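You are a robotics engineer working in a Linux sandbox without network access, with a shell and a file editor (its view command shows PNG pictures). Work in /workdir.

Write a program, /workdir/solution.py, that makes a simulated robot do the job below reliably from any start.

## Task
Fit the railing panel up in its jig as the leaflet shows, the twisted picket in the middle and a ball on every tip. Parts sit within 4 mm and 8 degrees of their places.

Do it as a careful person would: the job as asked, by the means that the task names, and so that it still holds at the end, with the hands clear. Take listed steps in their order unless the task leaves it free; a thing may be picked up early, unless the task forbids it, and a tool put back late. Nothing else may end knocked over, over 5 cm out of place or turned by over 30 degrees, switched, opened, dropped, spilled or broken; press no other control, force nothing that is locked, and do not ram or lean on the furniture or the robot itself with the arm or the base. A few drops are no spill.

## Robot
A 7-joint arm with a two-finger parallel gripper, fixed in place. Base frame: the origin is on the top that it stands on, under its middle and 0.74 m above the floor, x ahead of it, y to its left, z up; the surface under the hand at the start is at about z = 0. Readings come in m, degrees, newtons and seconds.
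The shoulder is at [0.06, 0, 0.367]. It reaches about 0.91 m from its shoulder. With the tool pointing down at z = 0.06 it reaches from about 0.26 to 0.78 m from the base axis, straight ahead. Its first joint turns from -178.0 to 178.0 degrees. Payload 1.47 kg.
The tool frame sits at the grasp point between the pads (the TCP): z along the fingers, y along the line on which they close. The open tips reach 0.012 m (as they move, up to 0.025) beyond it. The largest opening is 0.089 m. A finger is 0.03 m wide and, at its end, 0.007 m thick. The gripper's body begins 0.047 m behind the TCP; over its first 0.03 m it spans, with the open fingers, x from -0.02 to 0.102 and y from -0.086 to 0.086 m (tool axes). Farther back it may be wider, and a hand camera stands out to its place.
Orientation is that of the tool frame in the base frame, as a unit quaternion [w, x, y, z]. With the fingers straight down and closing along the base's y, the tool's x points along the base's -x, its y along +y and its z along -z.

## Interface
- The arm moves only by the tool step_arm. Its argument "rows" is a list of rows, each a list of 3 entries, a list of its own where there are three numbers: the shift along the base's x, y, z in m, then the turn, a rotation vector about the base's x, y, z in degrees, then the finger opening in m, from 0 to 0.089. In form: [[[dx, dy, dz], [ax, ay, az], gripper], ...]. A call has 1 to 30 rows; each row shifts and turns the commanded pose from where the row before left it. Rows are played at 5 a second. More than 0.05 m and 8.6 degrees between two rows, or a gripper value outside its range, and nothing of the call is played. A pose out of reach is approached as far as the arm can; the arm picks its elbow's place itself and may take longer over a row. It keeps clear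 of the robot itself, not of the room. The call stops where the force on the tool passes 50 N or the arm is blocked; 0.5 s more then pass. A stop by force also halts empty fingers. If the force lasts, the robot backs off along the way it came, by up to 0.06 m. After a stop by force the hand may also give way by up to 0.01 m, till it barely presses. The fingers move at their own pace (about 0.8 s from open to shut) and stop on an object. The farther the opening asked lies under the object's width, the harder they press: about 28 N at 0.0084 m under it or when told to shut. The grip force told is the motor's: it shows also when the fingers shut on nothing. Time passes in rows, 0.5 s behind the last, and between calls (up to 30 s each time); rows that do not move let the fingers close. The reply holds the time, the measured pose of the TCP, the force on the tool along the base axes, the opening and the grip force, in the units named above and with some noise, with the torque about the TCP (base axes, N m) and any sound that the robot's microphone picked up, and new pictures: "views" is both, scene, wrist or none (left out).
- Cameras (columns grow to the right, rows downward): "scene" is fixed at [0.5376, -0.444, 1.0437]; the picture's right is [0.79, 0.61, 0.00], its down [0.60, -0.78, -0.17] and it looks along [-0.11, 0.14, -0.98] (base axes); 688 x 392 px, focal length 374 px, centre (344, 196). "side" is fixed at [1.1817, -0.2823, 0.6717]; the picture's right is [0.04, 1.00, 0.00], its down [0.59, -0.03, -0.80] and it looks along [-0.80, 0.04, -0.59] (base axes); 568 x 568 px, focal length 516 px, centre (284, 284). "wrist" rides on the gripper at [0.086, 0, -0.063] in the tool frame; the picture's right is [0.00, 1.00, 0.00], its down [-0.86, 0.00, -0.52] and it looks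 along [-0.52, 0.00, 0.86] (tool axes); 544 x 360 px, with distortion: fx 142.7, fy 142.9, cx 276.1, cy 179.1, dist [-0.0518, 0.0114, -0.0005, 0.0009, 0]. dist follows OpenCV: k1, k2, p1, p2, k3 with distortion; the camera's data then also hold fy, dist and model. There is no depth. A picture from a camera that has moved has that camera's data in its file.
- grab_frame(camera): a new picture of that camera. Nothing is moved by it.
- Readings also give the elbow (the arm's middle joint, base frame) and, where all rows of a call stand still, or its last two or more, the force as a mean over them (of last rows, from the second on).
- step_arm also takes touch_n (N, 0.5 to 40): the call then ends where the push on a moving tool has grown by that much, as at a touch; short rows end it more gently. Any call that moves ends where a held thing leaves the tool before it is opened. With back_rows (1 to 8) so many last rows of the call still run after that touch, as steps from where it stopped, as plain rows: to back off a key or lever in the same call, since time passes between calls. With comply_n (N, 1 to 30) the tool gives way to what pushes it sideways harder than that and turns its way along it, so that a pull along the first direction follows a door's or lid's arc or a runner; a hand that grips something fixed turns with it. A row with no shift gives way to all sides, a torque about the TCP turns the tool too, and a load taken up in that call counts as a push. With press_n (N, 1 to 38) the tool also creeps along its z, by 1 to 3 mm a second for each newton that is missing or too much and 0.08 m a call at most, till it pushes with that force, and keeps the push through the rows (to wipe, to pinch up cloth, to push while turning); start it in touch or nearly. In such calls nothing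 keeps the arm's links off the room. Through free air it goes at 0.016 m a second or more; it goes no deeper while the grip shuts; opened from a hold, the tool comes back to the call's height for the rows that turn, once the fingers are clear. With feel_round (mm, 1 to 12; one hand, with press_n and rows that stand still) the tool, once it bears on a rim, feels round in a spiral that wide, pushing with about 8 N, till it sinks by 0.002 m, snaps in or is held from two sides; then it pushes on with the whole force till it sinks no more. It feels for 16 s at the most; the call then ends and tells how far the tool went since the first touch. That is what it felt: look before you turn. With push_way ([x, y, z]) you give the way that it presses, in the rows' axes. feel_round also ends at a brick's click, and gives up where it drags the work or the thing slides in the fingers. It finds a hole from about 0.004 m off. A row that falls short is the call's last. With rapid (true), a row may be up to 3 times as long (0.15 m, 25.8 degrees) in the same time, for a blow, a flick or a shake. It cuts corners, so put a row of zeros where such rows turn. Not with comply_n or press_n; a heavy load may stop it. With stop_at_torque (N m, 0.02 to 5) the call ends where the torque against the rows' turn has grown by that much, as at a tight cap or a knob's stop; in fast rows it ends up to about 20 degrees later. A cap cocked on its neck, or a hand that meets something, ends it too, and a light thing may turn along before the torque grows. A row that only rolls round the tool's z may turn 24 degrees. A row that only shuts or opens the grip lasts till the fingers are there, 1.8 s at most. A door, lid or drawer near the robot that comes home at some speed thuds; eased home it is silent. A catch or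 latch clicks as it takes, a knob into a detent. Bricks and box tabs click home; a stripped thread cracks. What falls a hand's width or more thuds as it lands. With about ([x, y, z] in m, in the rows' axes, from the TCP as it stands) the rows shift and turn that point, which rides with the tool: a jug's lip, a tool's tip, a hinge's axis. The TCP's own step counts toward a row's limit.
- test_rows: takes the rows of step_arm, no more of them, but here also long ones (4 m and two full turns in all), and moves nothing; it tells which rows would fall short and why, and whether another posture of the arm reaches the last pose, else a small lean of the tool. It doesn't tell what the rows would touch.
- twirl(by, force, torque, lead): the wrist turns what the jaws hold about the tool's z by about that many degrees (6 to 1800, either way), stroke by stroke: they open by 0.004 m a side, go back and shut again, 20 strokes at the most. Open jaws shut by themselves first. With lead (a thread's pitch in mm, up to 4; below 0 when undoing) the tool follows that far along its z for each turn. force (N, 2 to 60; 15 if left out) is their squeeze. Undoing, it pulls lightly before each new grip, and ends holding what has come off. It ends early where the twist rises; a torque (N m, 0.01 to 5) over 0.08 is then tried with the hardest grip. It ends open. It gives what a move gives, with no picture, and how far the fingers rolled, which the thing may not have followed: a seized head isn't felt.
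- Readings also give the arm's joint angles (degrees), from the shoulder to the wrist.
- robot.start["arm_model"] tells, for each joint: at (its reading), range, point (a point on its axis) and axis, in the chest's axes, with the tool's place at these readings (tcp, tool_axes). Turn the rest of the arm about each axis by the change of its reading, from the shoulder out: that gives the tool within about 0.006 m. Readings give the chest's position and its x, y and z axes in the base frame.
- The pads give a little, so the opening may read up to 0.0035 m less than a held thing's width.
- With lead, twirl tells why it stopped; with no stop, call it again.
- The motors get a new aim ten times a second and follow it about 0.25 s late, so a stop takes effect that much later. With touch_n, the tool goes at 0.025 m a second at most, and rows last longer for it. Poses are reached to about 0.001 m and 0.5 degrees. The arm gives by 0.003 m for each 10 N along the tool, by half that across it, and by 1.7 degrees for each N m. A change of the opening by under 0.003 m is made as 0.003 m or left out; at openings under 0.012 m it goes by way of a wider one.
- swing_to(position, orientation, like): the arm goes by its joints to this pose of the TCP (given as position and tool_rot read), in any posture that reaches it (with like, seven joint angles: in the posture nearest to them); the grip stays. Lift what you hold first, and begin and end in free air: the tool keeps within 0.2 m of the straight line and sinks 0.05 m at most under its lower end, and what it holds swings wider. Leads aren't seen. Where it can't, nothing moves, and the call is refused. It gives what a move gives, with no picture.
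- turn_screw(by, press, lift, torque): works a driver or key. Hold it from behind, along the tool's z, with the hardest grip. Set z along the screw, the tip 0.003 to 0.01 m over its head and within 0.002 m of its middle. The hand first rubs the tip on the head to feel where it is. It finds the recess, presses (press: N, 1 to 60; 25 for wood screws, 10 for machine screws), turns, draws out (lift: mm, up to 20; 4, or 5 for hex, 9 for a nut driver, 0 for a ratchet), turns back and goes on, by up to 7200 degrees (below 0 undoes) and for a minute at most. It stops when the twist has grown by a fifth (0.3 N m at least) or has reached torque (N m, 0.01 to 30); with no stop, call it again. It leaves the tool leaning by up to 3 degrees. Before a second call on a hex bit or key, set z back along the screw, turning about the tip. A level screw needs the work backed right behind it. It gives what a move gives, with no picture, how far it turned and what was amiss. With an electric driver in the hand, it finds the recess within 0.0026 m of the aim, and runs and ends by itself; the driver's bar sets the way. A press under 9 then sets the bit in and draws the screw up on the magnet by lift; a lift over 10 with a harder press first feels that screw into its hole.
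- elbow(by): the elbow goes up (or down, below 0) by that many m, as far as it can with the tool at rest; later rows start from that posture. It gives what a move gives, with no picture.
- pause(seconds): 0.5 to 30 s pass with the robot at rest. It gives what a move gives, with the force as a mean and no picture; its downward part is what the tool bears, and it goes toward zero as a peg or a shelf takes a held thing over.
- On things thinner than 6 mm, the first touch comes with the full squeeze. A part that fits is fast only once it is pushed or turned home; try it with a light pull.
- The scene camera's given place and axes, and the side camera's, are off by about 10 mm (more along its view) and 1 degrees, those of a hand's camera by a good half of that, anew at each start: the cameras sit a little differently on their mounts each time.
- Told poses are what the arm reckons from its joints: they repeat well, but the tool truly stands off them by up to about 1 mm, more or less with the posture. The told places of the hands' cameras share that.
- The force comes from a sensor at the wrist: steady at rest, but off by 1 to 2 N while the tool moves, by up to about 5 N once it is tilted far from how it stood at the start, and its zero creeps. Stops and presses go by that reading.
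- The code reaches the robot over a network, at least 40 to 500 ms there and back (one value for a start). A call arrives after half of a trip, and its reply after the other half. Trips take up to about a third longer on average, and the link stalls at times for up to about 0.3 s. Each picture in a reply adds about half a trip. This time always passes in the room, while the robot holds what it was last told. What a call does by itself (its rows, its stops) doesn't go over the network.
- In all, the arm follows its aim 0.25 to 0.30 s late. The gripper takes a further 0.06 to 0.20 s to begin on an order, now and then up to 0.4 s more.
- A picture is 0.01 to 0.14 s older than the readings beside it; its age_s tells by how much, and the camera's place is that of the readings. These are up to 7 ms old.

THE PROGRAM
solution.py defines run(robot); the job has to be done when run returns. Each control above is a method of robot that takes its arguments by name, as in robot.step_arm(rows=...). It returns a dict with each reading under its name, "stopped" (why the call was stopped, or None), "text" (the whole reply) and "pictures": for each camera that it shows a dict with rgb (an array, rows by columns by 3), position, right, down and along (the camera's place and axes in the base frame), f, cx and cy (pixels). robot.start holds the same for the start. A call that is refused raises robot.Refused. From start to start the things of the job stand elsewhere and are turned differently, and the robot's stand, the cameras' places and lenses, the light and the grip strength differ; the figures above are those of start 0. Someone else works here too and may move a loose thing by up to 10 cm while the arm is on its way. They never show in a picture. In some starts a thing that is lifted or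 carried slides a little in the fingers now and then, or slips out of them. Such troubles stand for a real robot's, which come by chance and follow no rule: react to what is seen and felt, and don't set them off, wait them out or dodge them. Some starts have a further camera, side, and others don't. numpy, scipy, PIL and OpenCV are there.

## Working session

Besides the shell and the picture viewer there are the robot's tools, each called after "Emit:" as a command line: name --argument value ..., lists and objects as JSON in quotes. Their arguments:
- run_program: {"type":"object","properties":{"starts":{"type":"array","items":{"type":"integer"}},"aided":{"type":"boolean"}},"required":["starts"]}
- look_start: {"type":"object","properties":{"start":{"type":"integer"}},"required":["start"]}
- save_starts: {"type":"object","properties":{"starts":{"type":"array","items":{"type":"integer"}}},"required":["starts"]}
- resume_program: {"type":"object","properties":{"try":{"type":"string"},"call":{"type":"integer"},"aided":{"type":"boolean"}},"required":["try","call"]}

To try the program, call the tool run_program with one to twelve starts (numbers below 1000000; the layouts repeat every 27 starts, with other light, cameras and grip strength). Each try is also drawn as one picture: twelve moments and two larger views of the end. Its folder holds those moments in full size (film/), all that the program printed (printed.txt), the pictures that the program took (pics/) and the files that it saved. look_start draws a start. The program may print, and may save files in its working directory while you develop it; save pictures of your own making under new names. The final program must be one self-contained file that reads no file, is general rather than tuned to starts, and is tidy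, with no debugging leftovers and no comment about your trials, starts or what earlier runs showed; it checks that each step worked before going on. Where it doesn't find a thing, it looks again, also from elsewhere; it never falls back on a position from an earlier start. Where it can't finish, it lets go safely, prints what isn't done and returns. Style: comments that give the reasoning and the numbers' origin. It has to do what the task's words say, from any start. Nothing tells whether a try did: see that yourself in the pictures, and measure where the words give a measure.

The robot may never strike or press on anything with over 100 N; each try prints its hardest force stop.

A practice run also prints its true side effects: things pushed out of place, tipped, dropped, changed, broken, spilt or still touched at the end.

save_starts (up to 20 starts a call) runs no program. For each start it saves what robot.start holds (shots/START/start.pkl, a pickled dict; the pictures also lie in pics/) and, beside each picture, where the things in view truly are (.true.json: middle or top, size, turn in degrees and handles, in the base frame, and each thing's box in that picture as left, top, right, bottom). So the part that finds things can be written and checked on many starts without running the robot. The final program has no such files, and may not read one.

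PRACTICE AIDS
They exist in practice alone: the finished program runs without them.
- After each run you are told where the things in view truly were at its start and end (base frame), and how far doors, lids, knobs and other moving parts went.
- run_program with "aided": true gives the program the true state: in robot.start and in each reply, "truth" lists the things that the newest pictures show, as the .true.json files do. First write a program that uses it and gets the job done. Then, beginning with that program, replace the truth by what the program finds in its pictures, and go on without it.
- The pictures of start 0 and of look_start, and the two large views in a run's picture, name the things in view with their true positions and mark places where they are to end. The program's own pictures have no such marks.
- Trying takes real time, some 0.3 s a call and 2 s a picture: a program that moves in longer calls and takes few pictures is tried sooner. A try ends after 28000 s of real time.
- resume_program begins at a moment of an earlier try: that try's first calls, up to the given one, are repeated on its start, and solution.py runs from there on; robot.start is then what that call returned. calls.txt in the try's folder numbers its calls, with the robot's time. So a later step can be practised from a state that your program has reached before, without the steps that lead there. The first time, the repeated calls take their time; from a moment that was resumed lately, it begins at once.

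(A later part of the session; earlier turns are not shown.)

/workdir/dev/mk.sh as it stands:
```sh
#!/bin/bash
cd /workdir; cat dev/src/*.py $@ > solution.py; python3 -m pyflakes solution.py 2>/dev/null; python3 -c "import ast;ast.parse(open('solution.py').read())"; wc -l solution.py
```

```bash
cd /workdir; cat dev/src/30_vision.py
```

```text
# --------------------------------------------------------------------------------------------
# Seeing
# --------------------------------------------------------------------------------------------

def ramp(x, zero, one):
    return np.clip((x - zero) / (one - zero), 0, 1)


def blur(image, sigma):
    return cv2.GaussianBlur(image.astype(np.float32), (0, 0), sigma)


def sample(image, uv, how=cv2.INTER_LINEAR):
    """The image at pixel places given as an array of rows by columns by 2."""
    return cv2.remap(image, uv.astype(np.float32), None, how)


def told_pose(picture):
    axes = np.array([picture["right"], picture["down"], picture["along"]]).T
    return Pose(picture["position"], Rotation.from_matrix(axes).as_matrix())


class Picture:
    """A picture of any camera, taken at its word."""

    def __init__(self, picture):
        self.data = picture
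        self.rgb = blur(picture["rgb"], 0.6)
        self.clear = np.ones(self.rgb.shape[:2], np.float32)

    @property
    def camera(self):
        return told_pose(self.data)

    def pixels(self, points):
        """Points in the camera's frame to pixels."""
        data = self.data
        k1, k2, p1, p2, _ = data.get("dist", [0] * 5)
        depth = np.maximum(points[..., 2], 1e-3)
        x, y = np.clip(points[..., 0] / depth, -3, 3), np.clip(points[..., 1] / depth, -3, 3)
        r2 = x * x + y * y
        k = 1 + k1 * r2 + k2 * r2 * r2
        x, y = x * k + 2 * p1 * x * y + p2 * (r2 + 2 * x * x), y * k + p1 * (r2 + 2 * y * y) + 2 * p2 * x * y
        return np.stack([data["f"] * x + data["cx"], data.get("fy", data["f"]) * y + data["cy"]], -1)

    def project(self, points):
        return self.pixels(self.camera.inv()(points))


class Eye:
    """What is known about the hand's camera: where it sits, and the colour it gives the wood."""

    def __init__(self, tool, picture):
        self.told = self.mount = tool.inv() @ told_pose(picture)
        self.wood = None


class View(Picture):
    """A picture of the hand's camera."""

    def __init__(self, eye, picture, position, opening):
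        super().__init__(picture)
        self.eye = eye
        # The camera's axes are told with one more digit than the tool's.
        self.tool = Pose(position, told_pose(picture).R @ eye.told.R.T)
        # The lens smears beyond 55 degrees off its axis, and the hand hides the foot of the picture.
        self.clear[:5] = self.clear[305:] = self.clear[:, :85] = self.clear[:, 467:] = 0
        inner, tip = opening / 2, tip_reach(opening)
        for side in (-1, 1):
            for box in (((-0.015, 0.015), (inner + 0.001, inner + 0.011), (-0.03, tip)),
                        ((-0.016, 0.016), (inner + 0.003, inner + 0.018), (-0.04, tip - 0.018)),
                        ((-0.016, 0.016), (inner * 0.6 + 0.007, inner + 0.03), (-0.07, tip - 0.042))):
                corners = np.array(list(product(*box))) * [1, side, 1]
                uv = self.pixels(eye.mount.inv()(corners))
                cv2.fillConvexPoly(self.clear, cv2.convexHull(uv.round().astype(np.int32)), 0)

    @property
    def camera(self):
        return self.tool @ self.eye.mount

    def shows(self, point):
        return sample(self.clear, self.project(point)[None, None])[0, 0] > 0.99

    @cached_property
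    def contrast(self):
        """Brightness and tint against the wood's. Shadows leave no mark in the tint."""
        q = self.rgb / self.eye.wood
        return np.dstack([q.mean(2), 1.5 * (q[..., 2] - q[..., 0])]).astype(np.float32)

    @cached_property
    def colours(self):
        """For each colour, how much each pixel looks like it (0 to 1).

        The hue, log(blue / red) against the wood's, hardly changes with the lighting: gold -0.8,
        brown racks -0.15, wood 0, floor, paper and silver 0.4, steel 0.6 and the jig 1.4.
        """
        q = self.rgb / self.eye.wood
        hue = np.log((q[..., 2] + 0.03) / (q[..., 0] + 0.03))
        light = q[..., 1]
        # The hand shades the table, so brightness is taken against that of the wood nearby.
        wooden = (np.abs(hue) < 0.1) & (light > 0.4)
        light = light * (blur(wooden, 12) + 0.02) / (blur(wooden * light, 12) + 0.02)
        black = ramp(light, 0.55, 0.4) * ramp(hue, -0.3, -0.1) * ramp(hue, 1.0, 0.8)
        grey = ramp(hue, 0.1, 0.25) * ramp(hue, 1.1, 0.9)
        colours = {
            "wood": ramp(np.abs(hue), 0.17, 0.1) * ramp(light, 0.5, 0.65),
            "gold": ramp(hue, -0.2, -0.45),
            "silver": ramp(hue, 0.05, 0.2) * ramp(hue, 1.1, 0.9) * ramp(light, 0.3, 0.5),
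            "steel": ramp(hue, 0.2, 0.45) * ramp(hue, 1.1, 0.9) * ramp(light, 1.1, 0.9),
            "iron": np.maximum(ramp(light, 0.8, 0.6) * ramp(hue, -0.14, -0.04) * ramp(hue, 1.0, 0.8),
                               grey * ramp(light, 1.2, 1.0)),
            "black": black,
            "blue": ramp(hue, 0.5, 1.0),
        }
        colours = {name: image.astype(np.float32) for name, image in colours.items()}
        # Where the jig's blue fades into the wood, a thin line has the hue of silver.
        colours["silver"] = cv2.morphologyEx(colours["silver"], cv2.MORPH_OPEN, np.ones((3, 3)))
        return colours


def outline(part, eye):
    """Points along the outline of one solid as seen from `eye`, with their tangents."""
    shape, middle, half = part
    eye = eye - middle
    lines = []

    def straight(centre, axis):
        count = max(2, min(25, int(half[axis] / 0.002)))
        along = np.linspace(-1, 1, count) * (half[axis] - min(0.002, 0.6 * half[axis]))
        lines.append((centre + along[:, None] * np.eye(3)[axis], np.tile(np.eye(3)[axis], (count, 1))))

    angles = np.linspace(0, 2 * np.pi, 36, endpoint=False)[:, None]
    if shape == "ball":
        towards, k = unit(eye), half[0] / np.linalg.norm(eye)
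        a = unit(np.cross(towards, [0.1, 0.2, 1]))
        b = np.cross(towards, a)
        ring = a * np.cos(angles) + b * np.sin(angles)
        lines.append((half[0] * (k * towards + np.sqrt(1 - k * k) * ring), np.cross(towards, ring)))
    elif shape == "rod":
        ring = EX * np.cos(angles) + EY * np.sin(angles)
        facing = ring @ eye > half[0]
        for end in (-1, 1):
            rim = ring[facing != (end * eye[2] > half[2])]
            lines.append((half[0] * rim + end * half[2] * EZ, np.cross(EZ, rim)))
            if facing.any():
                aside = end * np.degrees(np.arccos(half[0] / np.hypot(*eye[:2])))
                straight(half[0] * turn(EZ, heading(eye) + aside) @ EX, 2)
    else:
        for axis, first, second in product(range(3), (-1, 1), (-1, 1)):
            corner = np.roll([0, first, second], axis)
            faces_seen = np.sum(corner * eye > half)
            if (corner[2] == 1 and eye[2] > 0) if shape == "hole" else faces_seen == 1:
                straight(corner * half, axis)
    if not lines:
        return np.zeros((0, 3)), np.zeros((0, 3))
    return middle + np.vstack([p for p, _ in lines]), np.vstack([t for _, t in lines])


def in_line(part, eye, points):
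    """Which of the sight lines from `eye` through the points meet the solid."""
    start, way = (eye - part.middle) / part.half, (points - eye) / part.half + 1e-12
    near, far = np.zeros(len(points)), np.full(len(points), np.inf)
    round_axes = {"rod": 2, "ball": 3}.get(part.shape, 0)
    if round_axes:
        s, w = start[:round_axes], way[:, :round_axes]
        a, b = np.sum(w * w, 1), w @ s
        root = np.sqrt(np.maximum(b * b - a * (s @ s - 1), 0))
        near, far = np.maximum(near, (-b - root) / a), (-b + root) / a
    for axis in range(round_axes, 3):
        t = (np.array([[-1], [1]]) - start[axis]) / way[:, axis]
        near, far = np.maximum(near, t.min(0)), np.minimum(far, t.max(0))
    return near < far


def silhouette(view, kind, seen, others=()):
    """The part's outline in a view: points in its own frame, pixels and outward normals.

    `seen` is its pose in the camera's frame. Stretches in line with other things are left out.
    """
    eye = seen.inv().p
    found = []
    for part in kind.solids:
        points, tangents = outline(part, eye)
        uv = view.pixels(seen(points))
        along = unit(view.pixels(seen(points + 1e-4 * tangents)) - uv + 1e-9)
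        normals = along[:, ::-1] * [-1, 1]
        outward = np.sign(np.sum((uv - view.pixels(seen(part.middle))) * normals, 1) + 1e-9)
        normals *= outward[:, None] * (-1 if part.shape == "hole" else 1)
        keep = seen(points)[:, 2] > 0.02
        for other in kind.solids:
            if other is not part and "hole" not in (other.shape, part.shape):
                keep &= ~in_line(other, eye, points)
        found.append(np.hstack([points, uv, normals])[keep])
    found = np.vstack(found)
    for thing in others:
        camera = thing.pose.inv() @ view.camera
        for other in thing.kind.solids:
            found = found[~in_line(other, camera.p, (camera @ seen)(found[:, :3]))]
    if len(found):
        found = found[sample(view.clear, (found[:, 3:5] + 2 * found[:, 5:])[None])[0] > 0.99]
    return found[:, :3], found[:, 3:5], found[:, 5:]


def edges(view, colour, uv, normals, reach):
    """Search along each normal for the step from that colour to another: offsets and weights."""
    steps = np.arange(-reach - 2, reach + 2.01, 0.5)
    at = uv[:, None] + steps[:, None] * normals[:, None]
    along = normals[:, None, ::-1] * [-1, 1]
    profile = sum(sample(view.contrast, at + k * along, cv2.INTER_CUBIC) for k in (-1, 0, 1)) / 3
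    slope = np.linalg.norm(gaussian_filter1d(profile, 1.0, axis=1, order=1), axis=2) * 2
    # Shiny parts mirror the wood at their rim, so the inside is judged 2 and 4 px in.
    inside = np.maximum(*(sample(view.colours[colour], at - k * normals[:, None]) for k in (2, 4)))
    change = np.clip(inside - sample(view.colours[colour], at + 2 * normals[:, None]), 0, 1)[:, 4:-4]
    before, here, after = slope[:, 3:-5], slope[:, 4:-4], slope[:, 5:-3]
    steps = steps[4:-4]
    # 0.08 per pixel is the slope of a clear edge; the wood's grain gives about 0.02.
    weight = np.minimum(here / 0.08, 1) * (0.15 + 0.85 * change) * ((here >= before) & (here > after))
    pick = np.arange(len(uv)), np.argmax(weight * np.sqrt(here) * np.exp(-(steps / reach) ** 2), 1)
    bend = np.minimum(before[pick] - 2 * here[pick] + after[pick], -1e-9)
    offsets = steps[pick[1]] + 0.5 * np.clip(0.5 * (before[pick] - after[pick]) / bend, -1, 1)
    return offsets, weight[pick]


def adjust(views, kind, place, spread, reaches, others=()):
    """Fit parameters so that a part's outline meets the edges in the views.

    place(x, view) is the part's pose in that camera's frame; spread[i] is how far x[i] is expected
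    to lie from 0. Returns x and the share of the outline that has a fitting edge within a pixel.
    """
    spread = np.asarray(spread, float)
    free = np.flatnonzero(spread)
    x, support = np.zeros(len(spread)), 0.0
    for reach in reaches:
        rows, agreed = [], []
        for view in views:
            points, uv, normals = silhouette(view, kind, place(x, view), others)
            if len(points) < 4:
                continue
            offsets, weights = edges(view, kind.colour, uv, normals, reach)
            slopes = [np.sum((view.pixels(place(x + 0.01 * spread * (np.arange(len(x)) == i), view)(points))
                              - uv) * normals, 1) / 0.01 for i in free]
            agreed.append((np.abs(offsets) < 1) * np.minimum(2 * weights, 1))
            # Neighbours along an edge err together: a view counts as 20 readings good to 0.3 px.
            rows.append(np.column_stack(slopes + [offsets, weights * min(1, 20 / len(points)) / 0.3 ** 2]))
        if not rows:
            break
        rows = np.vstack(rows)
        J, offsets, weights = rows[:, :-2], rows[:, -2], rows[:, -1]
        step = np.zeros(len(free))
        for scale in np.linspace(reach, max(0.5, reach / 4), 6):
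            w = weights / (1 + ((offsets - J @ step) / scale) ** 2)
            step = np.linalg.solve(J.T @ (w[:, None] * J) + np.eye(len(free)),
                                   J.T @ (w * offsets) - x[free] / spread[free])
        x[free] += step * spread[free]
        # A glimpse of a few points proves nothing.
        support = sum(map(np.sum, agreed)) / max(sum(map(len, agreed)), 30)
    return x, support


def nudge(pose, x, pivot):
    """Shift a pose by x[:3] mm and turn it by x[3:] degrees, in the axes of `pivot` and about it."""
    return pivot @ Pose(x[:3] * MM, turn(x[3:6], 1)) @ pivot.inv() @ pose


def refine(views, thing, spread, reaches=(5, 3, 2, 1.5, 1.5), pivot=None, others=()):
    """A thing that stands still, fitted to views. By default it turns about its origin, in base axes."""
    pivot = pivot or Pose(thing.pose.p)
    x, support = adjust(views, thing.kind, lambda x, view: view.camera.inv() @ nudge(thing.pose, x, pivot),
                        spread, reaches, others)
    return Thing(thing.kind, nudge(thing.pose, x, pivot), support)


def refine_held(views, kind, grip, spread, reaches=(4, 3, 2, 1.5, 1.5)):
    """The same for a thing in the hand; `grip` is its pose in the tool's frame."""
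    x, support = adjust(views, kind, lambda x, view: view.eye.mount.inv() @ nudge(grip, x, Pose()),
                        spread, reaches)
    return nudge(grip, x, Pose()), support


def calibrate(views, jig):
    """Find the camera's true mount together with the jig, from views with the hand turned many ways.

    The told mount is off by some 6 mm and 0.6 degrees, far more than the holes forgive.
    """
    eye = views[0].eye

    def poses(x):
        return nudge(eye.mount, x[:6], Pose(eye.mount.p)), nudge(jig, x[6:], Pose(jig.p))

    def place(x, view):
        mount, plate = poses(x)
        return (view.tool @ mount).inv() @ plate

    x, support = adjust(views, JIG, place, [8, 8, 8, 1, 1, 1, 20, 20, 1, 0, 0, 3],
                        (20, 14, 10, 6, 4, 3, 2, 1.5, 1.5))
    eye.mount, jig = poses(x)
    return jig, support


def blue_plates(picture):
    """Blue patches on the table within reach, the most jig-like first: (misfit, pose)."""
    cell = 3 * MM
    line = np.arange(-0.9, 0.9, cell)
    grid = np.dstack([*np.meshgrid(line, line), np.full((len(line),) * 2, JIG_TOP)])
    blue = ((picture.rgb[..., 2] > 1.4 * picture.rgb[..., 0] + 4) * picture.clear).astype(np.float32)
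    mask = (sample(blue, picture.project(grid)) > 0.5).astype(np.uint8)
    found = []
    for contour in cv2.findContours(mask, cv2.RETR_EXTERNAL, cv2.CHAIN_APPROX_NONE)[0]:
        centre, sides, angle = cv2.minAreaRect(contour)
        centre, (width, length) = line[0] + cell * np.array(centre), np.sort(sides) * cell
        if width > 0.04 and length > 0.1 and 0.25 < np.hypot(*centre) < 0.8:
            # The plate's x is its long side, taken to point away from the robot.
            yaw = heading(centre) + wrap(angle + 90 * (sides[1] > sides[0]) - heading(centre), 180)
            found.append((abs(length - 0.36) + 4 * abs(width - 0.08), Pose([*centre, 0], turn(EZ, yaw))))
    return sorted(found, key=lambda item: item[0])


def wood_colour(view, jig):
    """The median of the warm pixels round the jig."""
    around = np.dstack([*np.meshgrid(np.linspace(-0.25, 0.25, 50), np.linspace(-0.12, 0.12, 30)),
                        np.zeros((30, 50))])
    rgb = sample(view.rgb, view.project(jig(around))).reshape(-1, 3)
    return np.median(rgb[rgb[:, 2] < 0.8 * rgb[:, 0]], 0)
```

```bash
cd /workdir; cat dev/src/35_find.py dev/src/38_room.py
```

```text
# --------------------------------------------------------------------------------------------
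# Finding the loose parts
# --------------------------------------------------------------------------------------------

CELL = 2 * MM
# Scores that a true part exceeds and a stain, a shadow or another part does not.
LEAST_SCORE = {TUBE: 0.5, FLAT: 0.55, POST: 0.55, PLAIN: 0.5, TWISTED: 0.5, SHOE: 0.72, LARGE: 0.62, SMALL: 0.7}


def smooth(image, inside):
    """The mean of a map over the cells whose offsets (u, v) in m satisfy `inside`."""
    line = np.arange(-90, 91) * CELL
    kernel = inside(*np.meshgrid(line, line)).astype(np.float32)
    rows, columns = (np.abs(k - 90).max() for k in np.nonzero(kernel))
    kernel = kernel[90 - rows:91 + rows, 90 - columns:91 + columns]
    return cv2.filter2D(image, -1, kernel / kernel.sum())


def ring(image, inner, outer):
    return smooth(image, lambda u, v: (np.hypot(u, v) >= inner) & (np.hypot(u, v) <= outer))


def stripe(image, direction, along, across):
    """The mean over the cells within those ranges, either way, along and across a heading."""
    def inside(u, v):
        c, s = np.cos(np.radians(direction)), np.sin(np.radians(direction))
        x, y = np.abs(c * u + s * v), np.abs(c * v - s * u)
        return (along[0] <= x) & (x <= along[1]) & (across[0] <= y) & (y <= across[1])
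    return smooth(image, inside)


def distance_to(mask):
    """For each cell, how far it is to the nearest cell of the mask, in m."""
    return np.minimum(cv2.distanceTransform((~mask).astype(np.uint8), cv2.DIST_L2, 5) * CELL, 1)


def peaks(score, least, apart, most):
    """Cells of the highest scores that lie that far apart, the best first."""
    score, found = score.copy(), []
    while len(found) < most and score.max() > least:
        row, column = np.unravel_index(np.argmax(score), score.shape)
        found.append((row, column))
        cv2.circle(score, (int(column), int(row)), int(apart / CELL), 0, -1)
    return found


def fill(views, thing):
    """How much more of a ball's colour lies within its sphere's outline than just round it."""
    sphere, found = Kind("sphere", thing.kind.colour, 0, thing.kind.solids[:1]), []
    for view in views:
        centre = view.project(thing.middle)
        rim = silhouette(view, sphere, view.camera.inv() @ thing.pose)[1] - centre
        if len(rim):
            inner, outer = (sample(view.colours[sphere.colour], (centre + k * rim)[None])[0] for k in (0.55, 1.3))
            found.extend(inner - outer)
    return np.mean(found) if found else 0.0


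def refit(views, thing, others=(), reaches=(6, 4, 3, 2, 1.5, 1.5)):
    """A loose part fitted to views, moving only in the ways that its posture allows."""
    kind, on_end = thing.kind, abs(thing.axis[2]) > 0.8
    if kind in FITTINGS:
        thing = refine(views, thing, [5, 5, 0.5, 0, 0, 0 if on_end else 25], reaches, Pose(thing.middle), others)
        if kind is LARGE:  # Its rim mirrors the wood, which may leave little of an outline.
            thing.score = max(0.3 * thing.score + 0.7 * fill(views, thing), 0.9 * thing.score)
        return thing
    if on_end:
        return refine(views, thing, [4, 4, 1, 0.3, 0.3, 0], reaches, None, others)
    # What lies flat on the table stays there; only a thing that lies on something may slope.
    free = thing.points[:, 2].min() > 1e-4
    return refine(views, thing, [8, 4, 4 * free, free and kind in RAILS, 3 * free, 3], reaches,
                  Pose(thing.middle, turn(EZ, heading(thing.axis))), others)


def fit_small(views, kind, middle, others):
    """A shoe or ball near that spot: standing, on its side or, a shoe only, on its head."""
    postures = [np.eye(3)] + [lying(kind, direction) for direction in range(0, 360, 45)]
    if kind is SHOE:
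        postures.append(turn(EX, 180))
    # A fallen posture has more freedom to fit, so it has to win by a margin.
    return max((refit(views, resting(kind, middle, R), others, (4, 3, 2, 1.5, 1.5)) for R in postures),
               key=lambda thing: thing.score + 0.06 * thing.upright)


def fit_long(views, kind, middle, direction, others):
    """A rail or a fallen bar along that line: on the table, on something else or, a rail, on edge."""
    guesses = [resting(kind, middle, lying(kind, direction) if kind in BARS else turn(EZ, direction))]
    guesses += [Thing(kind, guesses[0].pose.moved(height * EZ)) for height in (0.005, 0.014)]
    if kind in RAILS:
        guesses.append(resting(kind, middle, turn(EZ, direction) @ turn(EX, 90)))
    found = [refit(views, guess, others) for guess in guesses]
    # The plain posture has the least freedom to fit, so the others have to win by a margin.
    return max(found, key=lambda thing: thing.score + 0.08 * (thing is found[0]))


def holes_match(views, rail):
    """A rail that was pushed along its length still fits its outline, but not its holes."""
    holes = Kind("holes", rail.kind.colour, 0, rail.kind.solids[1:])
    return refine(views, Thing(holes, rail.pose), [1, 1, 0, 0, 0, 0], (2, 1.5)).score


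def select(found, wanted):
    """The best of the found things, at most wanted[kind] of each and no two in one place."""
    chosen = []
    for thing in sorted(found, key=lambda thing: -thing.score):
        if (thing.score > LEAST_SCORE[thing.kind]
                and sum(other.kind is thing.kind for other in chosen) < wanted[thing.kind]
                and all(other.distance(thing.middle) > 0.017 for other in chosen)):
            chosen.append(thing)
    return chosen


class Survey:
    """The table as several views agree on it, on a grid in the jig's frame.

    A place at the right height looks the same from everywhere; at a wrong height the views differ.
    """

    CORNER, FAR_CORNER = np.array([-0.44, -0.34]), np.array([0.58, 0.36])  # all that is in reach

    def __init__(self, views, jig):
        self.views, self.jig = views, jig
        u, v = np.meshgrid(*(np.arange(*ends, CELL) for ends in zip(self.CORNER, self.FAR_CORNER)))
        self.grid = jig(np.dstack([u, v, 0 * u]))
        wood, seen = self.layers("wood", 0)
        self.bare = (wood * seen).max(0)

    def cells(self, points):
        """The column and row of the cell under each point."""
        cells = np.round((self.jig.inv()(points)[..., :2] - self.CORNER) / CELL).astype(np.int32)
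        return np.clip(cells, 0, np.array(self.bare.shape[::-1], np.int32) - 1)

    def heights(self, things):
        """A map of how high those things rise."""
        heights = np.zeros_like(self.bare)
        parts = [thing.pose(points) for thing in things for points in SURFACES[thing.kind.name]]
        for points in sorted(parts, key=lambda points: points[:, 2].max()):
            cv2.fillConvexPoly(heights, cv2.convexHull(self.cells(points)), points[:, 2].max())
        return heights

    def clutter(self, things):
        """A map of how high all else may rise: what is not bare wood, the higher the wider it is.

        The leaflet's easel is 0.27 m high. Shadows and outlines reach 12 mm round a known thing.
        """
        free = (self.bare > 0.5) | (distance_to(self.heights(things) > 0) < 0.012)
        heights = np.minimum(1.5 * distance_to(free), 0.27)
        return heights * (heights > 0.005)

    def layers(self, colour, z):
        """For each view, that colour at that height over each cell, and whether the view shows it."""
        places = [view.project(self.grid + z * EZ) for view in self.views]
        return (np.array([sample(view.colours[colour], uv) for view, uv in zip(self.views, places)]),
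                np.array([sample(view.clear, uv) for view, uv in zip(self.views, places)]))

    def agreed(self, colour, z):
        values, seen = self.layers(colour, z)
        return (values * seen).sum(0) / np.maximum(seen.sum(0), 1.5)

    def nearest_views(self, point):
        showing = [view for view in self.views if view.shows(point)]
        return sorted(showing, key=lambda view: np.linalg.norm(view.camera.p - point))[:4]

    def fittings(self, kind, others):
        """Shoes or balls: spots of their colour and size that hide the wood and have it round them."""
        _, middle, (radius, _, _) = kind.solids[0]
        layers = [self.agreed(kind.colour, z) for z in (max(middle[2], 0.018), radius)]
        spot = np.maximum(*(ring(layer, 0, 0.7 * radius) - 1.5 * ring(layer, radius + 0.008, radius + 0.016)
                            for layer in layers))
        around = ring(self.bare, radius + 0.006, radius + 0.014)
        score = spot * (1 - ring(self.bare, 0, 0.006)) * ramp(around, 0.1, 0.7) * (self.heights(others) == 0)
        spots = [self.grid[cell] for cell in peaks(score, 0.25, 0.028, 5)]
        return [fit_small(self.nearest_views(spot), kind, spot, others) for spot in spots
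                if len(self.nearest_views(spot)) > 1]

    def long_parts(self, kinds, others):
        """Rails or fallen bars: stripes of their colour, unlike what lies beside and beyond them."""
        length, half = max(kinds[0].solids[0].half), min(kind.width for kind in kinds) / 2
        colour = self.agreed(kinds[0].colour, 0.012 if kinds[0] in BARS else 0.016)
        colour[self.heights([other for other in others if other.kind is not JIG]) > 0] = 0
        scores = [stripe(colour, direction, (0, length), (0, 0.8 * half))
                  - 0.5 * stripe(colour, direction, (0, length), (half + 0.008, half + 0.014))
                  - 0.3 * stripe(colour, direction, (length + 0.004, length + 0.02), (0, half))
                  for direction in range(0, 180, 3)]
        direction = 3 * np.argmax(scores, 0) + heading(self.jig.R[:, 0])
        lines = []
        for cell in peaks(np.max(scores, 0), 0.4, 0.02, 40):
            offsets = [turn(EZ, -along) @ (self.grid[cell] - middle) for middle, along in lines]
            if len(lines) < 4 and all(abs(u) > length or abs(v) > 0.022 for u, v, _ in offsets):
                lines.append((self.grid[cell], direction[cell]))
        others = [other for other in others if other.kind is not JIG]
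        return [fit_long(self.nearest_views(middle), kind, middle, along, others)
                for middle, along in lines for kind in kinds if len(self.nearest_views(middle)) > 1]

    def standing_bars(self, middle, others):
        """Bars in a rack round `middle`: spots with iron over them at every height, in every view that shows it."""
        layers = [self.layers("iron", z) for z in np.arange(0.05, 0.18, 0.02)]
        iron, seen = np.array(layers).transpose(1, 0, 2, 3, 4)
        each = ((iron * seen).sum(0) + 0.7) / (seen.sum(0) + 1)
        score = (each.min(0) + each.mean(0)) / 2
        score = (ring(score, 0, 0.004) - ring(score, 0.016, 0.024)) * (self.heights(others) == 0)
        score *= (seen.min(1).sum(0) > 1.5) & (np.linalg.norm(self.grid - middle, axis=2) < 0.2)
        poses = [Pose(self.grid[cell] + 0.096 * EZ, self.jig.R) for cell in peaks(score, 0.17, 0.025, 8)]
        # The two sorts of picket look too alike from afar; the jaws tell them apart.
        return [refit(self.views, Thing(kind, pose), [Thing(POST, other) for other in poses if other is not pose])
                for pose in poses for kind in (POST, PLAIN)]


# --------------------------------------------------------------------------------------------
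# Keeping clear
# --------------------------------------------------------------------------------------------

# Spheres along the forearm: how far back from the wrist, and how far it bows out to the right there.
FOREARM = ((0, 0), (0, 0.02), (0.05, 0), (0.05, 0.04), (0.1, 0.02), (0.1, 0.065), (0.15, 0.065), (0.2, 0.05),
           (0.25, 0.02), (0.3, 0))


def hand_spheres(opening):
    """The hand as spheres in the tool's frame: x, y, z, radius, and the room to leave round each.

    The sizes are the data sheet's; the fingers' linkage draws in as they shut.
    """
    inner, tip = opening / 2, tip_reach(opening)
    spheres = []
    for side in (-1, 1):
        spheres += [(x, side * (inner + r), tip - back, r, 0.004) for x in (-0.01, 0, 0.01)
                    for back, r in ((0.005, 0.004), (0.015, 0.005), (0.027, 0.006))]
        spheres += [(0, side * (inner + 0.008), tip - 0.045, 0.014, 0.008),
                    (0, side * (0.7 * inner + 0.035), -0.066, 0.02, 0.01)]
    spheres += [(x, y, -0.063, 0.017, 0.01) for x in (0.03, 0.06, 0.086) for y in (-0.015, 0.015)]
    spheres += [(0.06, 0, -0.11, 0.03, 0.01)] + [(0, 0, z, 0.043, 0.015) for z in (-0.11, -0.15, -0.2, -0.25)]
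    return np.array(spheres)


class Room:
    """The free space over the table."""

    LEVELS = np.arange(0.005, 0.275, 0.005)

    def __init__(self, arm, survey, heights):
        self.arm, self.survey = arm, survey
        # For each level, how far it is across the table to something that rises so high.
        self.across = np.array([distance_to(heights > level - 0.003) for level in self.LEVELS])

    def clearance(self, points):
        columns, rows = np.moveaxis(self.survey.cells(points), -1, 0)
        gaps = np.full(points.shape[:-1], np.inf)
        for level, across in zip(self.LEVELS, self.across):
            gaps = np.minimum(gaps, np.hypot(across[rows, columns], np.maximum(points[..., 2] - level, 0)))
        return gaps

    def ease(self, poses, opening, held=None):
        """For each tool pose: 1 or more with room to spare, 0 at a touch, less if out of reach."""
        tcp, axes = np.array([pose.p for pose in poses]), np.array([pose.R for pose in poses])
        spheres = hand_spheres(opening)
        if held:
            spheres = np.vstack([spheres, [(*point, 0.002, 0.01) for point in held.points[::3]]])
        wrist, elbow = self.arm.links(tcp, axes[:, :, 2])
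        forearm = unit(wrist - elbow)
        right = unit(np.cross(wrist - self.arm.shoulder, EZ))
        links = np.stack([wrist - back * forearm + bow * right for back, bow in FOREARM], 1)
        centres = np.hstack([tcp[:, None] + spheres[:, :3] @ axes.transpose(0, 2, 1), links])
        radii, margins = np.vstack([spheres[:, 3:], [(0.044, 0.02)] * len(FOREARM)]).T
        # Finger tips and the held part may come down to the table; nothing else may.
        above = np.where(radii > 0.01, centres[..., 2], np.inf)
        down, aside = (np.sum(axes[:, :, 2] * way, 1) for way in (np.cross(forearm, right), right))
        return np.min([
            ((np.minimum(self.clearance(centres), above) - radii) / margins).min(1),
            (self.arm.spare_reach(wrist) - 0.003) / 0.005,
            # Close to the base the elbow goes back, where there is a wall from 0.2 m on.
            (np.sum((elbow - self.arm.shoulder) * np.cross(EZ, right), 1) + 0.14) / 0.04,
            # A wrist that is nearly straight (sine of its bend), or bent upwards, flips over.
            (np.hypot(down, aside) - 0.14) / 0.17,
            (135 - np.degrees(np.arctan2(np.abs(aside), down))) / 15], 0)

    def route(self, start, goal, opening, held):
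        """Up, across and down: no higher than needed, since a part that slips falls that far."""
        routes = []
        for z in np.arange(max(start.p[2], goal.p[2]), max(start.p[2], 0.36) + 0.001, 0.02):
            corners = [start, self.arm.drawn_in(start.at(z)), self.arm.drawn_in(goal.at(z)), goal]
            path = [pose for leg in zip(corners, corners[1:]) for pose in between(*leg, 0.01, 6)]
            ease = self.ease(path, opening, held)
            # The two ends are given; the route has to be no worse than they are.
            routes.append((ease.min() - min(ease[0], ease[-1], 1), corners[1:]))
            if routes[-1][0] > -0.05:
                break
        return max(routes, key=lambda route: route[0])[1]


def top_grip(thing, R):
    """The tool's pose to take a thing with those tool axes, the finger tips just short of its underside.

    A leaning hand takes it towards the low edge of the pads, which are 30 mm wide.
    """
    points = thing.points
    underside = points[np.linalg.norm((points - thing.middle)[:, :2], axis=1) < 0.03, 2].min()
    pose = Pose(thing.middle + 0.009 * R[2, 0] * R[:, 0], R)
    lowest = pose([[x, 0, tip_reach(thing.kind.width)] for x in (-0.015, 0.015)])[:, 2].min()
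    return pose.moved(R[:, 2] * max(underside + 0.0015 - lowest, 0) / R[2, 2])


def grips(thing):
    """Ways to take a thing from above, as (cost, tool pose). Cheap: no lean, camera facing the base."""
    leans, on_end = (0, 8, 16, 22, 28, 35, 42), abs(thing.axis[2]) > 0.8
    if thing.kind in BARS and on_end:
        # By the upper 50 mm, the camera facing along the jig, clear of the rack's other bars.
        return [(lean, Pose(thing.pose([0, 0, 0.066]), hand(heading(thing.pose.R[:, 0]), lean))) for lean in leans]
    shifts = [0] if thing.kind in FITTINGS else [0, -0.03, 0.03]
    yaws = heading(thing.axis) + np.array([0, 180])
    if on_end:
        yaws = heading(thing.middle) + np.arange(30, 331, 15)
    elif thing.kind in (LARGE, SMALL):  # A sphere may be gripped askew.
        yaws = np.add.outer(yaws, [0, -15, 15, -30, 30]).ravel()
    return [(lean + 0.1 * abs(wrap(yaw - heading(thing.middle) - 180)) + 1000 * abs(shift),
             top_grip(thing, hand(yaw, lean)).moved(shift * thing.axis))
            for yaw, lean, shift in product(yaws, leans, shifts)]


def slanted_grips(thing):
    """Ways to take a fallen thing so that it can be turned on end.

    The quarter turn is split as 55 and -35 degrees of lean: more of either meets the table.
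    """
    axis = thing.pose.R[:, 2]
    if axis[2] < -0.8:  # a shoe on its head
        return [(0.1 * abs(offset), top_grip(thing, hand(heading(thing.middle) + 180 + offset, 50)))
                for offset in range(-120, 121, 30)]
    if thing.kind in BARS:  # either end may become the top
        return [(0, top_grip(thing, hand(heading(end * axis), 55)).moved(0.068 * end * axis)) for end in (-1, 1)]
    return [(0, top_grip(thing, hand(heading(axis), 55)))]


def way_out(thing, pose):
    """The tool's path as it lifts a thing that it took at that pose.

    A bar that is taken by one end would swing in the pads: it is reared with its foot on the table.
    """
    if thing.kind not in BARS or pose.R[2, 2] < -0.65:
        return [pose, pose.moved(0.04 * retreat(thing, pose))]
    up = thing.axis * np.sign(thing.axis @ (pose.p - thing.middle))
    foot = thing.middle - 0.09 * up
    turns = [turn(unit(np.cross(up, EZ)), angle) for angle in np.linspace(0, np.degrees(np.arccos(up[2])), 10)]
    path = [Pose(pose.p, R @ pose.R).at((foot + R @ (pose.p - foot))[2]) for R in turns]
    return path + [path[-1].moved(0.04 * EZ)]


def grip_width(thing):
    """How wide a thing is between jaws that come from above."""
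    if thing.kind in RAILS:
        return np.ptp(thing.points @ unit(np.cross(EZ, thing.pose.R[:, 0])))
    return thing.kind.width


def open_width(thing):
    """Room to spare on each side: 6 mm beside the rails, which may lie close, and 8 mm or more elsewhere."""
    return grip_width(thing) + (0.012 if thing.kind in RAILS else 0.02 if thing.kind in BARS else 0.016)


def retreat(thing, pose):
    """The way back from a grip: along the fingers, but straight up from the rack."""
    return EZ if thing.kind in BARS and thing.upright else -pose.R[:, 2]


def squared(grip):
    """A thing's pose in the tool's frame once the jaws have centred it and squared it to the pads."""
    z = grip.R[:, 2]
    if abs(z[1]) > 0.5:  # A rail that is pinched across its edges stays as it is.
        return Pose(grip.p * [1, 0, 1], grip.R)
    z = unit(z * [1, 0, 1])
    return Pose(grip.p * [1, 0, 1], np.column_stack([np.cross(EY, z), EY, z]))




def upright_lean(held):
    """The lean of the hand that brings the held thing upright."""
    x, _, z = hand(0) @ held.pose.R[:, 2]
    return -np.degrees(np.arctan2(x, z))


def can_stand(held):
    return -39 < upright_lean(held) < 47


def can_fit(held):
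    """A fitting is turned on its tip, which a hand that leans far cannot do between its neighbours."""
    if held.kind in FITTINGS:
        return -8 < upright_lean(held) < 25
    return can_stand(held) and abs(held.pose.R[1, 2]) < 0.2


def setting_axes(held):
    """Tool axes at yaw 0 for setting the held thing down: on end if the hand can lean that far."""
    if held.kind in RAILS:  # On its narrow side the tube tips over from 34 degrees on.
        return hand(0) @ turn(EX, 40 if abs(held.pose.R[1, 2]) > 0.8 else 0)
    lean = upright_lean(held)
    return hand(0, lean if can_stand(held) else lean - np.sign(lean) * (80 if held.kind is LARGE else 90))
```

```bash
cd /workdir; cat dev/lib.py; cat dev/mont.py; ls runs | tail -8; ls dev
```

```text
import glob,pickle,sys,time
sys.path.insert(0,'/workdir/dev')
from mont import mont,save
for f in sorted(glob.glob('/workdir/dev/src/*.py')): exec(compile(open(f).read(),f,'exec'))
np.set_printoptions(suppress=True,linewidth=170,precision=1)
KINDS={'tube':TUBE,'flat':FLAT,'post':POST,'plain':PLAIN,'twisted':TWISTED,'shoe':SHOE,'large':LARGE,'small':SMALL}
def truth(l):
    out=[]
    for t in l['truth']:
        for k,K in KINDS.items():
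            if k in t['name']:
                c=np.array(t['centre'],float)
                if K in(SHOE,LARGE,SMALL) and t['tilt']<20: c[2]-=t['size'][2]/2
                th=Thing(K,Pose(c,turn(EZ,t['yaw']))); th.t=t; out.append(th)
    return out
def loadrun(run,cal=True):
    L=pickle.load(open(f'/workdir/runs/{run}/log.pkl','rb')); eye=Eye(Pose(L[0]['p'],L[0]['R']),L[0]['pic'])
    mk=lambda l: View(eye,l['pic'],l['p'],l['g'])
    v=mk(L[0]); jig=blue_plates(v)[0][1]; eye.wood=wood_colour(v,jig); j0=jig
    if cal: jig,s=calibrate([mk(l) for l in L if l['tag'] in('survey','cal')][:11],jig); print(run,'jig',j0.p*1000,jig.p*1000,'%.2f'%heading(jig.R[:,0]),'mount',(eye.mount.p-eye.told.p)*1000,rotvec(eye.mount.R@eye.told.R.T)*10,'sup %.2f'%s)
    return L,mk,eye,jig
def draw(v,things,sc=3,held=False,box=None,r=2):
    im=cv2.resize(np.clip(v.data['rgb']*(170/v.eye.wood.max())*(0.6+0.4*v.clear[...,None]),0,255).astype(np.uint8),None,fx=sc,fy=sc,interpolation=cv2.INTER_CUBIC); al=[]
    for t in things:
        P,uv,n=silhouette(v,t.kind,(v.eye.mount if held else v.camera).inv()@t.pose); al.append(uv)
        for a in uv: cv2.circle(im,tuple(((a+.5)*sc-.5).round().astype(int)),1,(0,255,0),-1)
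    if box=='auto':
        c=np.clip(v.pixels((v.eye.mount if held else v.camera).inv()(things[0].middle)),40,[500,320]).astype(int); box=(c[0]-40,c[1]-40,c[0]+40,c[1]+40)
    return im[box[1]*sc:box[3]*sc,box[0]*sc:box[2]*sc] if box else im
RUNS=['018_start1','018_start9','021_start20','021_start12','021_start5','021_start23']
def loadjob(run):
    L=pickle.load(open(f'/workdir/runs/{run}/log.pkl','rb')); c=pickle.load(open(f'/workdir/runs/{run}/cal.pkl','rb'))
    eye=Eye(Pose(L[0]['p'],L[0]['R']),L[0]['pic']); eye.mount=Pose(*c['mount']); eye.wood=c['wood']
    return L,(lambda l: View(eye,l['pic'],l['p'],l['g'])),eye,Pose(*c['jig'])
BYNAME={k.name:k for k in KINDS.values()}
def tracked(l): n,p,R=l['thing']; return Thing(BYNAME[n],Pose(p,R))
import sys,pickle,cv2,numpy as np
def mont(ims,cols,scale=1,labels=None):
    out=[]
    for k,i in enumerate(ims):
        i=cv2.resize(np.ascontiguousarray(i),None,fx=scale,fy=scale,interpolation=cv2.INTER_CUBIC)
        if labels: cv2.putText(i,str(labels[k]),(5,20),0,0.6,(255,255,0),2)
        out.append(i)
    h=max(i.shape[0] for i in out); w=max(i.shape[1] for i in out)
    out=[np.pad(i,((0,h-i.shape[0]),(0,w-i.shape[1]),(0,0))) for i in out]
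    while len(out)%cols: out.append(np.zeros_like(out[0]))
    return np.vstack([np.hstack(out[i:i+cols]) for i in range(0,len(out),cols)])
def save(n,i): cv2.imwrite(n,np.ascontiguousarray(i[...,::-1]))
if __name__=='__main__':
    L=pickle.load(open(sys.argv[1],'rb')); idx=eval(sys.argv[2])
    save(sys.argv[5] if len(sys.argv)>5 else 'v/a.png',mont([L[i]['pic']['rgb'] for i in idx],int(sys.argv[3]),float(sys.argv[4]),[f"{i} {L[i]['tag']}" for i in idx]))
021_start5
022_start1
022_start12
022_start23
023_start23
024_start0
025_start0
026_start0
ba1.pkl
ba1.py
ba2.pkl
ba2.py
base.py
col.py
collect.py
debug.py
eng.py
exp1.py
exp2.py
f1.py
f2.py
fk.py
gfit.py
lay.py
lib.py
mk.sh
mont.py
post.py
src
t1.py
t10.py
t11.py
t12.py
t13.py
t14.py
t15.py
t2.py
t3.py
t4.py
t5.py
t6.py
t7.py
t8.py
t9.py
vis0.py
```

```bash
cd /workdir; dev/mk.sh dev/debug.py; ls runs/025_start0 runs/026_start0; tail -5 runs/026_start0/printed.txt
```

```text
1571 solution.py
runs/025_start0:
calls.txt
film
film.png
pics
printed.txt
solution.py

runs/026_start0:
calls.txt
film
film.png
pics
printed.txt
solution.py
wrist_force: [0.3, -0.2, 0.0]
wrist_torque: [0.02, 0.05, 0.0]
grip_width: 0.0888
finger_force: 0.1
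joint angles: [
```

Emit:
run_program --starts '[0,3]' --aided true

```text
start 0: the program ran to its end; ended at 567 s after 182 calls; force stops 0; side effects: none; picture: runs/027_start0/film.png
truly, at the start (base frame, m): punched tube rail middle [0.419, -0.363, 0.01], turned -4.0 degrees; punched flat rail middle [0.392, -0.468, 0.013], turned -5.0 degrees; end post middle [0.17, -0.374, 0.098], turned 0.0 degrees; end post middle [0.17, -0.324, 0.098], turned 0.0 degrees; plain picket middle [0.17, -0.274, 0.094], turned 0.0 degrees; twisted picket middle [0.17, -0.224, 0.094], turned 0.0 degrees; plain picket middle [0.17, -0.174, 0.094], turned 0.0 degrees; cast picket shoe middle [0.667, -0.453, 0.012], turned -28.0 degrees; cast picket shoe middle [0.735, -0.341, 0.012], turned -26.0 degrees; large ball finial middle [0.668, -0.294, 0.026], turned 10.0 degrees; small ball finial middle [0.598, -0.151, 0.02], turned 35.0 degrees; small ball finial middle [0.684, -0.232, 0.02], turned 11.0 degrees; small ball finial middle [0.711, -0.182, 0.02], turned 14.0 degrees; large ball finial middle [0.605, -0.421, 0.026], turned 6.0 degrees
truly, at the end (base frame, m): punched tube rail middle [0.424, -0.328, 0.01], turned -2.0 degrees; punched flat rail middle [0.392, -0.468, 0.013], turned -5.0 degrees; end post middle [0.17, -0.374, 0.098], turned 0.0 degrees; end post middle [0.17, -0.324, 0.098], turned 0.0 degrees; plain picket middle [0.17, -0.274, 0.094], turned 0.0 degrees; twisted picket middle [0.17, -0.224, 0.094], turned 0.0 degrees; plain picket middle [0.17, -0.174, 0.094], turned 0.0 degrees; cast picket shoe middle [0.667, -0.453, 0.012], turned -28.0 degrees; cast picket shoe middle [0.735, -0.341, 0.012], turned -26.0 degrees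; large ball finial middle [0.668, -0.294, 0.026], turned 10.0 degrees; small ball finial middle [0.598, -0.151, 0.02], turned 35.0 degrees; small ball finial middle [0.684, -0.232, 0.02], turned 11.0 degrees; small ball finial middle [0.711, -0.182, 0.02], turned 14.0 degrees; large ball finial middle [0.605, -0.421, 0.026], turned 6.0 degrees
lain[ 170 -274   94] 0.78; plain[ 170 -223   96] 0.65; flat [ 392 -469   12] 0.79; tube [ 424 -328   10] 0.56; shoe[ 667 -453    4] 1.00; small[ 712 -181   29] 1.00; small[ 684 -232   29] 1.00; small[ 598 -150   29] 1.00; shoe[ 735 -340    4] 0.99; large[ 604 -421   34] 0.87; large[ 668 -294   34] 0.87
Trying again: the tube rail is out of reach
[c123 v56] ROUND 13s end p[ 171 -374   98] 0.88; plain[ 170 -174   95] 0.83; end p[ 170 -324   98] 0.82; plain[ 170 -274   95] 0.81; plain[ 170 -223   95] 0.62; flat [ 392 -469   12] 0.79; small[ 598 -150   29] 1.00; small[ 712 -181   29] 1.00; small[ 684 -232   29] 0.99; shoe[ 735 -340    4] 0.98; shoe[ 667 -453    4] 0.97; large[ 668 -294   33] 0.88; large[ 604 -421   34] 0.84
[c136 v64] ROUND 13s plain[ 170 -274   95] 0.80; end p[ 170 -374   98] 0.80; end p[ 169 -324   97] 0.75; plain[ 170 -223   96] 0.57; plain[ 169 -173   95] 0.57; flat [ 392 -469   13] 0.74; tube [ 424 -328   10] 0.51; small[ 599 -151   30] 1.00; small[ 684 -232   29] 1.00; small[ 712 -181   29] 1.00; shoe[ 667 -453    4] 0.99; shoe[ 735 -340    4] 0.99; large[ 667 -294   34] 0.84; large[ 605 -422   34] 0.80
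Trying again: the tube rail is out of reach
[c152 v72] ROUND 11s end p[ 170 -374   98] 0.85; end p[ 169 -324   98] 0.83; plain[ 170 -174   95] 0.83; plain[ 170 -274   95] 0.81; plain[ 170 -223   95] 0.67; flat [ 392 -469   12] 0.78; shoe[ 667 -453    4] 1.00; small[ 598 -151   29] 1.00; small[ 684 -232   29] 1.00; small[ 712 -181   29] 1.00; shoe[ 735 -340    4] 0.99; large[ 668 -294   34] 0.87; large[ 605 -421   34] 0.87
[c165 v80] ROUND 12s plain[ 170 -274   95] 0.83; end p[ 170 -324   98] 0.81; end p[ 169 -374   97] 0.79; plain[ 170 -224   96] 0.60; plain[ 169 -173   95] 0.57; flat [ 392 -469   13] 0.76; shoe[ 735 -340    4] 1.00; small[ 599 -151   30] 1.00; small[ 712 -181   29] 1.00; small[ 684 -231   29] 1.00; shoe[ 667 -453    4] 0.99; large[ 668 -294   34] 0.83; large[ 605 -421   34] 0.83
[c179 v88] ROUND 13s end p[ 170 -375   98] 0.89; end p[ 170 -324   97] 0.89; plain[ 170 -274   95] 0.86; plain[ 170 -174   95] 0.74; plain[ 170 -223   95] 0.65; flat [ 424 -328   16] 0.75; shoe[ 735 -340    4] 1.00; small[ 685 -232   29] 1.00; small[ 598 -150   29] 1.00; small[ 712 -182   29] 0.99; shoe[ 667 -453    4] 0.98; large[ 668 -294   34] 0.86
Not fitted: tube rail, end post, end post, plain picket, twisted picket, plain picket, shoe, shoe, flat rail, large ball, large ball, small ball, small ball, small ball
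[c182 v88] END t=567 cpu=123

start 3: the program ran to its end; ended at 953 s after 377 calls; force stops 0; side effects: none; picture: runs/027_start3/film.png
truly, at the start (base frame, m): punched tube rail middle [0.386, -0.377, 0.01], turned -3.0 degrees; punched flat rail middle [0.346, -0.471, 0.011], turned -4.0 degrees; end post middle [0.17, -0.374, 0.098], turned 0.0 degrees; end post middle [0.17, -0.324, 0.098], turned 0.0 degrees; plain picket middle [0.17, -0.274, 0.094], turned 0.0 degrees; twisted picket middle [0.17, -0.224, 0.094], turned 0.0 degrees; plain picket middle [0.17, -0.174, 0.094], turned 0.0 degrees; cast picket shoe middle [0.572, -0.409, 0.012], turned 3.0 degrees; cast picket shoe middle [0.631, -0.461, 0.012], turned 8.0 degrees; large ball finial middle [0.674, -0.305, 0.026], turned 9.0 degrees; small ball finial middle [0.563, -0.114, 0.02], turned -14.0 degrees; small ball finial middle [0.752, -0.193, 0.02], turned 7.0 degrees; small ball finial middle [0.616, -0.169, 0.02], turned -17.0 degrees; large ball finial middle [0.747, -0.302, 0.026], turned 0.0 degrees
truly, at the end (base frame, m): punched tube rail middle [0.43, -0.264, 0.018], turned 0.0 degrees; punched flat rail middle [0.346, -0.475, 0.004], turned -2.0 degrees; end post middle [0.3, -0.265, 0.098], turned 0.0 degrees; end post middle [0.56, -0.264, 0.098], turned 0.0 degrees; plain picket middle [0.495, -0.264, 0.098], turned 0.0 degrees; twisted picket middle [0.325, -0.208, 0.008], turned -91.0 degrees; plain picket middle [0.365, -0.265, 0.098], turned 0.0 degrees; cast picket shoe middle [0.572, -0.409, 0.012], turned 3.0 degrees; cast picket shoe middle [0.631, -0.461, 0.012], turned 8.0 degrees; large ball finial middle [0.674, -0.305, 0.026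], turned 9.0 degrees; small ball finial middle [0.563, -0.114, 0.02], turned -14.0 degrees; small ball finial middle [0.752, -0.193, 0.02], turned 7.0 degrees; small ball finial middle [0.616, -0.169, 0.02], turned -17.0 degrees; large ball finial middle [0.531, -0.365, 0.026], turned -8.0 degrees
55 [ 409 -479   26] y-5 l0
[c249 v80]    track 0.47 0.47  d [-1.1 -3.   0. ] err[  43.  -216.8  -92. ] tilt 0
[c250 v81]    track 0.45 0.45  d [-1.2  0.2  0. ] err[  41.8 -216.6  -92. ] tilt 0
Trying again: the fingers met something beside the plain picket
[c272 v89] ROUND 11s flat [ 346 -476    4] 0.91; shoe[ 632 -461    5] 1.00; shoe[ 572 -410    5] 1.00; small[ 752 -193   29] 1.00; small[ 615 -169   29] 0.99; small[ 562 -113   29] 0.94; large[ 531 -365   34] 0.88; large[ 674 -306   33] 0.84
[c284 v97] ROUND 11s flat [ 346 -476    4] 0.87; plain[984  91   6](z0.00) 0.51; shoe[ 632 -461    5] 1.00; shoe[ 572 -409    5] 0.99; small[ 562 -114   30] 0.99; small[ 615 -169   29] 0.98; small[ 752 -192   29] 0.97; large[ 531 -365   34] 0.84; large[ 673 -305   34] 0.82
Trying again: the plain picket is out of reach
[c299 v105] ROUND 11s flat [ 346 -476    4] 0.89; shoe[ 572 -410    5] 1.00; shoe[ 632 -461    4] 1.00; small[ 615 -169   29] 0.99; small[ 752 -193   29] 0.98; small[ 562 -113   29] 0.94; large[ 531 -365   34] 0.87; large[ 674 -305   33] 0.85
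[c311 v113] ROUND 11s flat [ 346 -476    4] 0.90; shoe[ 632 -461    5] 1.00; shoe[ 572 -409    5] 1.00; small[ 615 -169   29] 0.98; small[ 563 -114   30] 0.98; small[ 752 -193   29] 0.98; large[ 531 -364   35] 0.83; large[ 674 -305   34] 0.83
[c326 v121] ROUND 11s flat [ 346 -476    4] 0.89; plain[ 339 -218    6](z0.00) 0.52; shoe[ 632 -461    4] 1.00; shoe[ 572 -409    5] 1.00; small[ 752 -193   29] 0.99; small[ 615 -169   29] 0.99; small[ 562 -114   29] 0.97; large[ 674 -305   34] 0.88; large[ 531 -364   34] 0.88
Trying again: the plain picket is out of reach
[c347 v129] ROUND 11s flat [ 346 -476    4] 0.91; shoe[ 632 -461    4] 1.00; shoe[ 572 -410    5] 1.00; small[ 752 -193   29] 1.00; small[ 615 -169   29] 0.97; small[ 562 -113   29] 0.95; large[ 531 -365   34] 0.87; large[ 674 -305   34] 0.84
[c359 v137] ROUND 11s flat [ 346 -476    4] 0.90; shoe[ 632 -461    5] 1.00; shoe[ 572 -409    5] 0.99; small[ 562 -114   30] 0.98; small[ 752 -192   29] 0.98; small[ 615 -169   29] 0.95; large[ 674 -305   34] 0.84; large[ 531 -364   34] 0.84
[c374 v145] ROUND 11s flat [ 346 -476    4] 0.90; shoe[ 572 -410    4] 1.00; small[ 752 -193   30] 1.00; shoe[ 632 -462    4] 1.00; small[ 562 -114   29] 0.99; small[ 615 -169   29] 0.98; large[ 531 -365   34] 0.87; large[ 674 -306   34] 0.87
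Not fitted: twisted picket, shoe, shoe, flat rail, large ball, large ball, small ball, small ball, small ball
[c377 v145] END t=952 cpu=147
```

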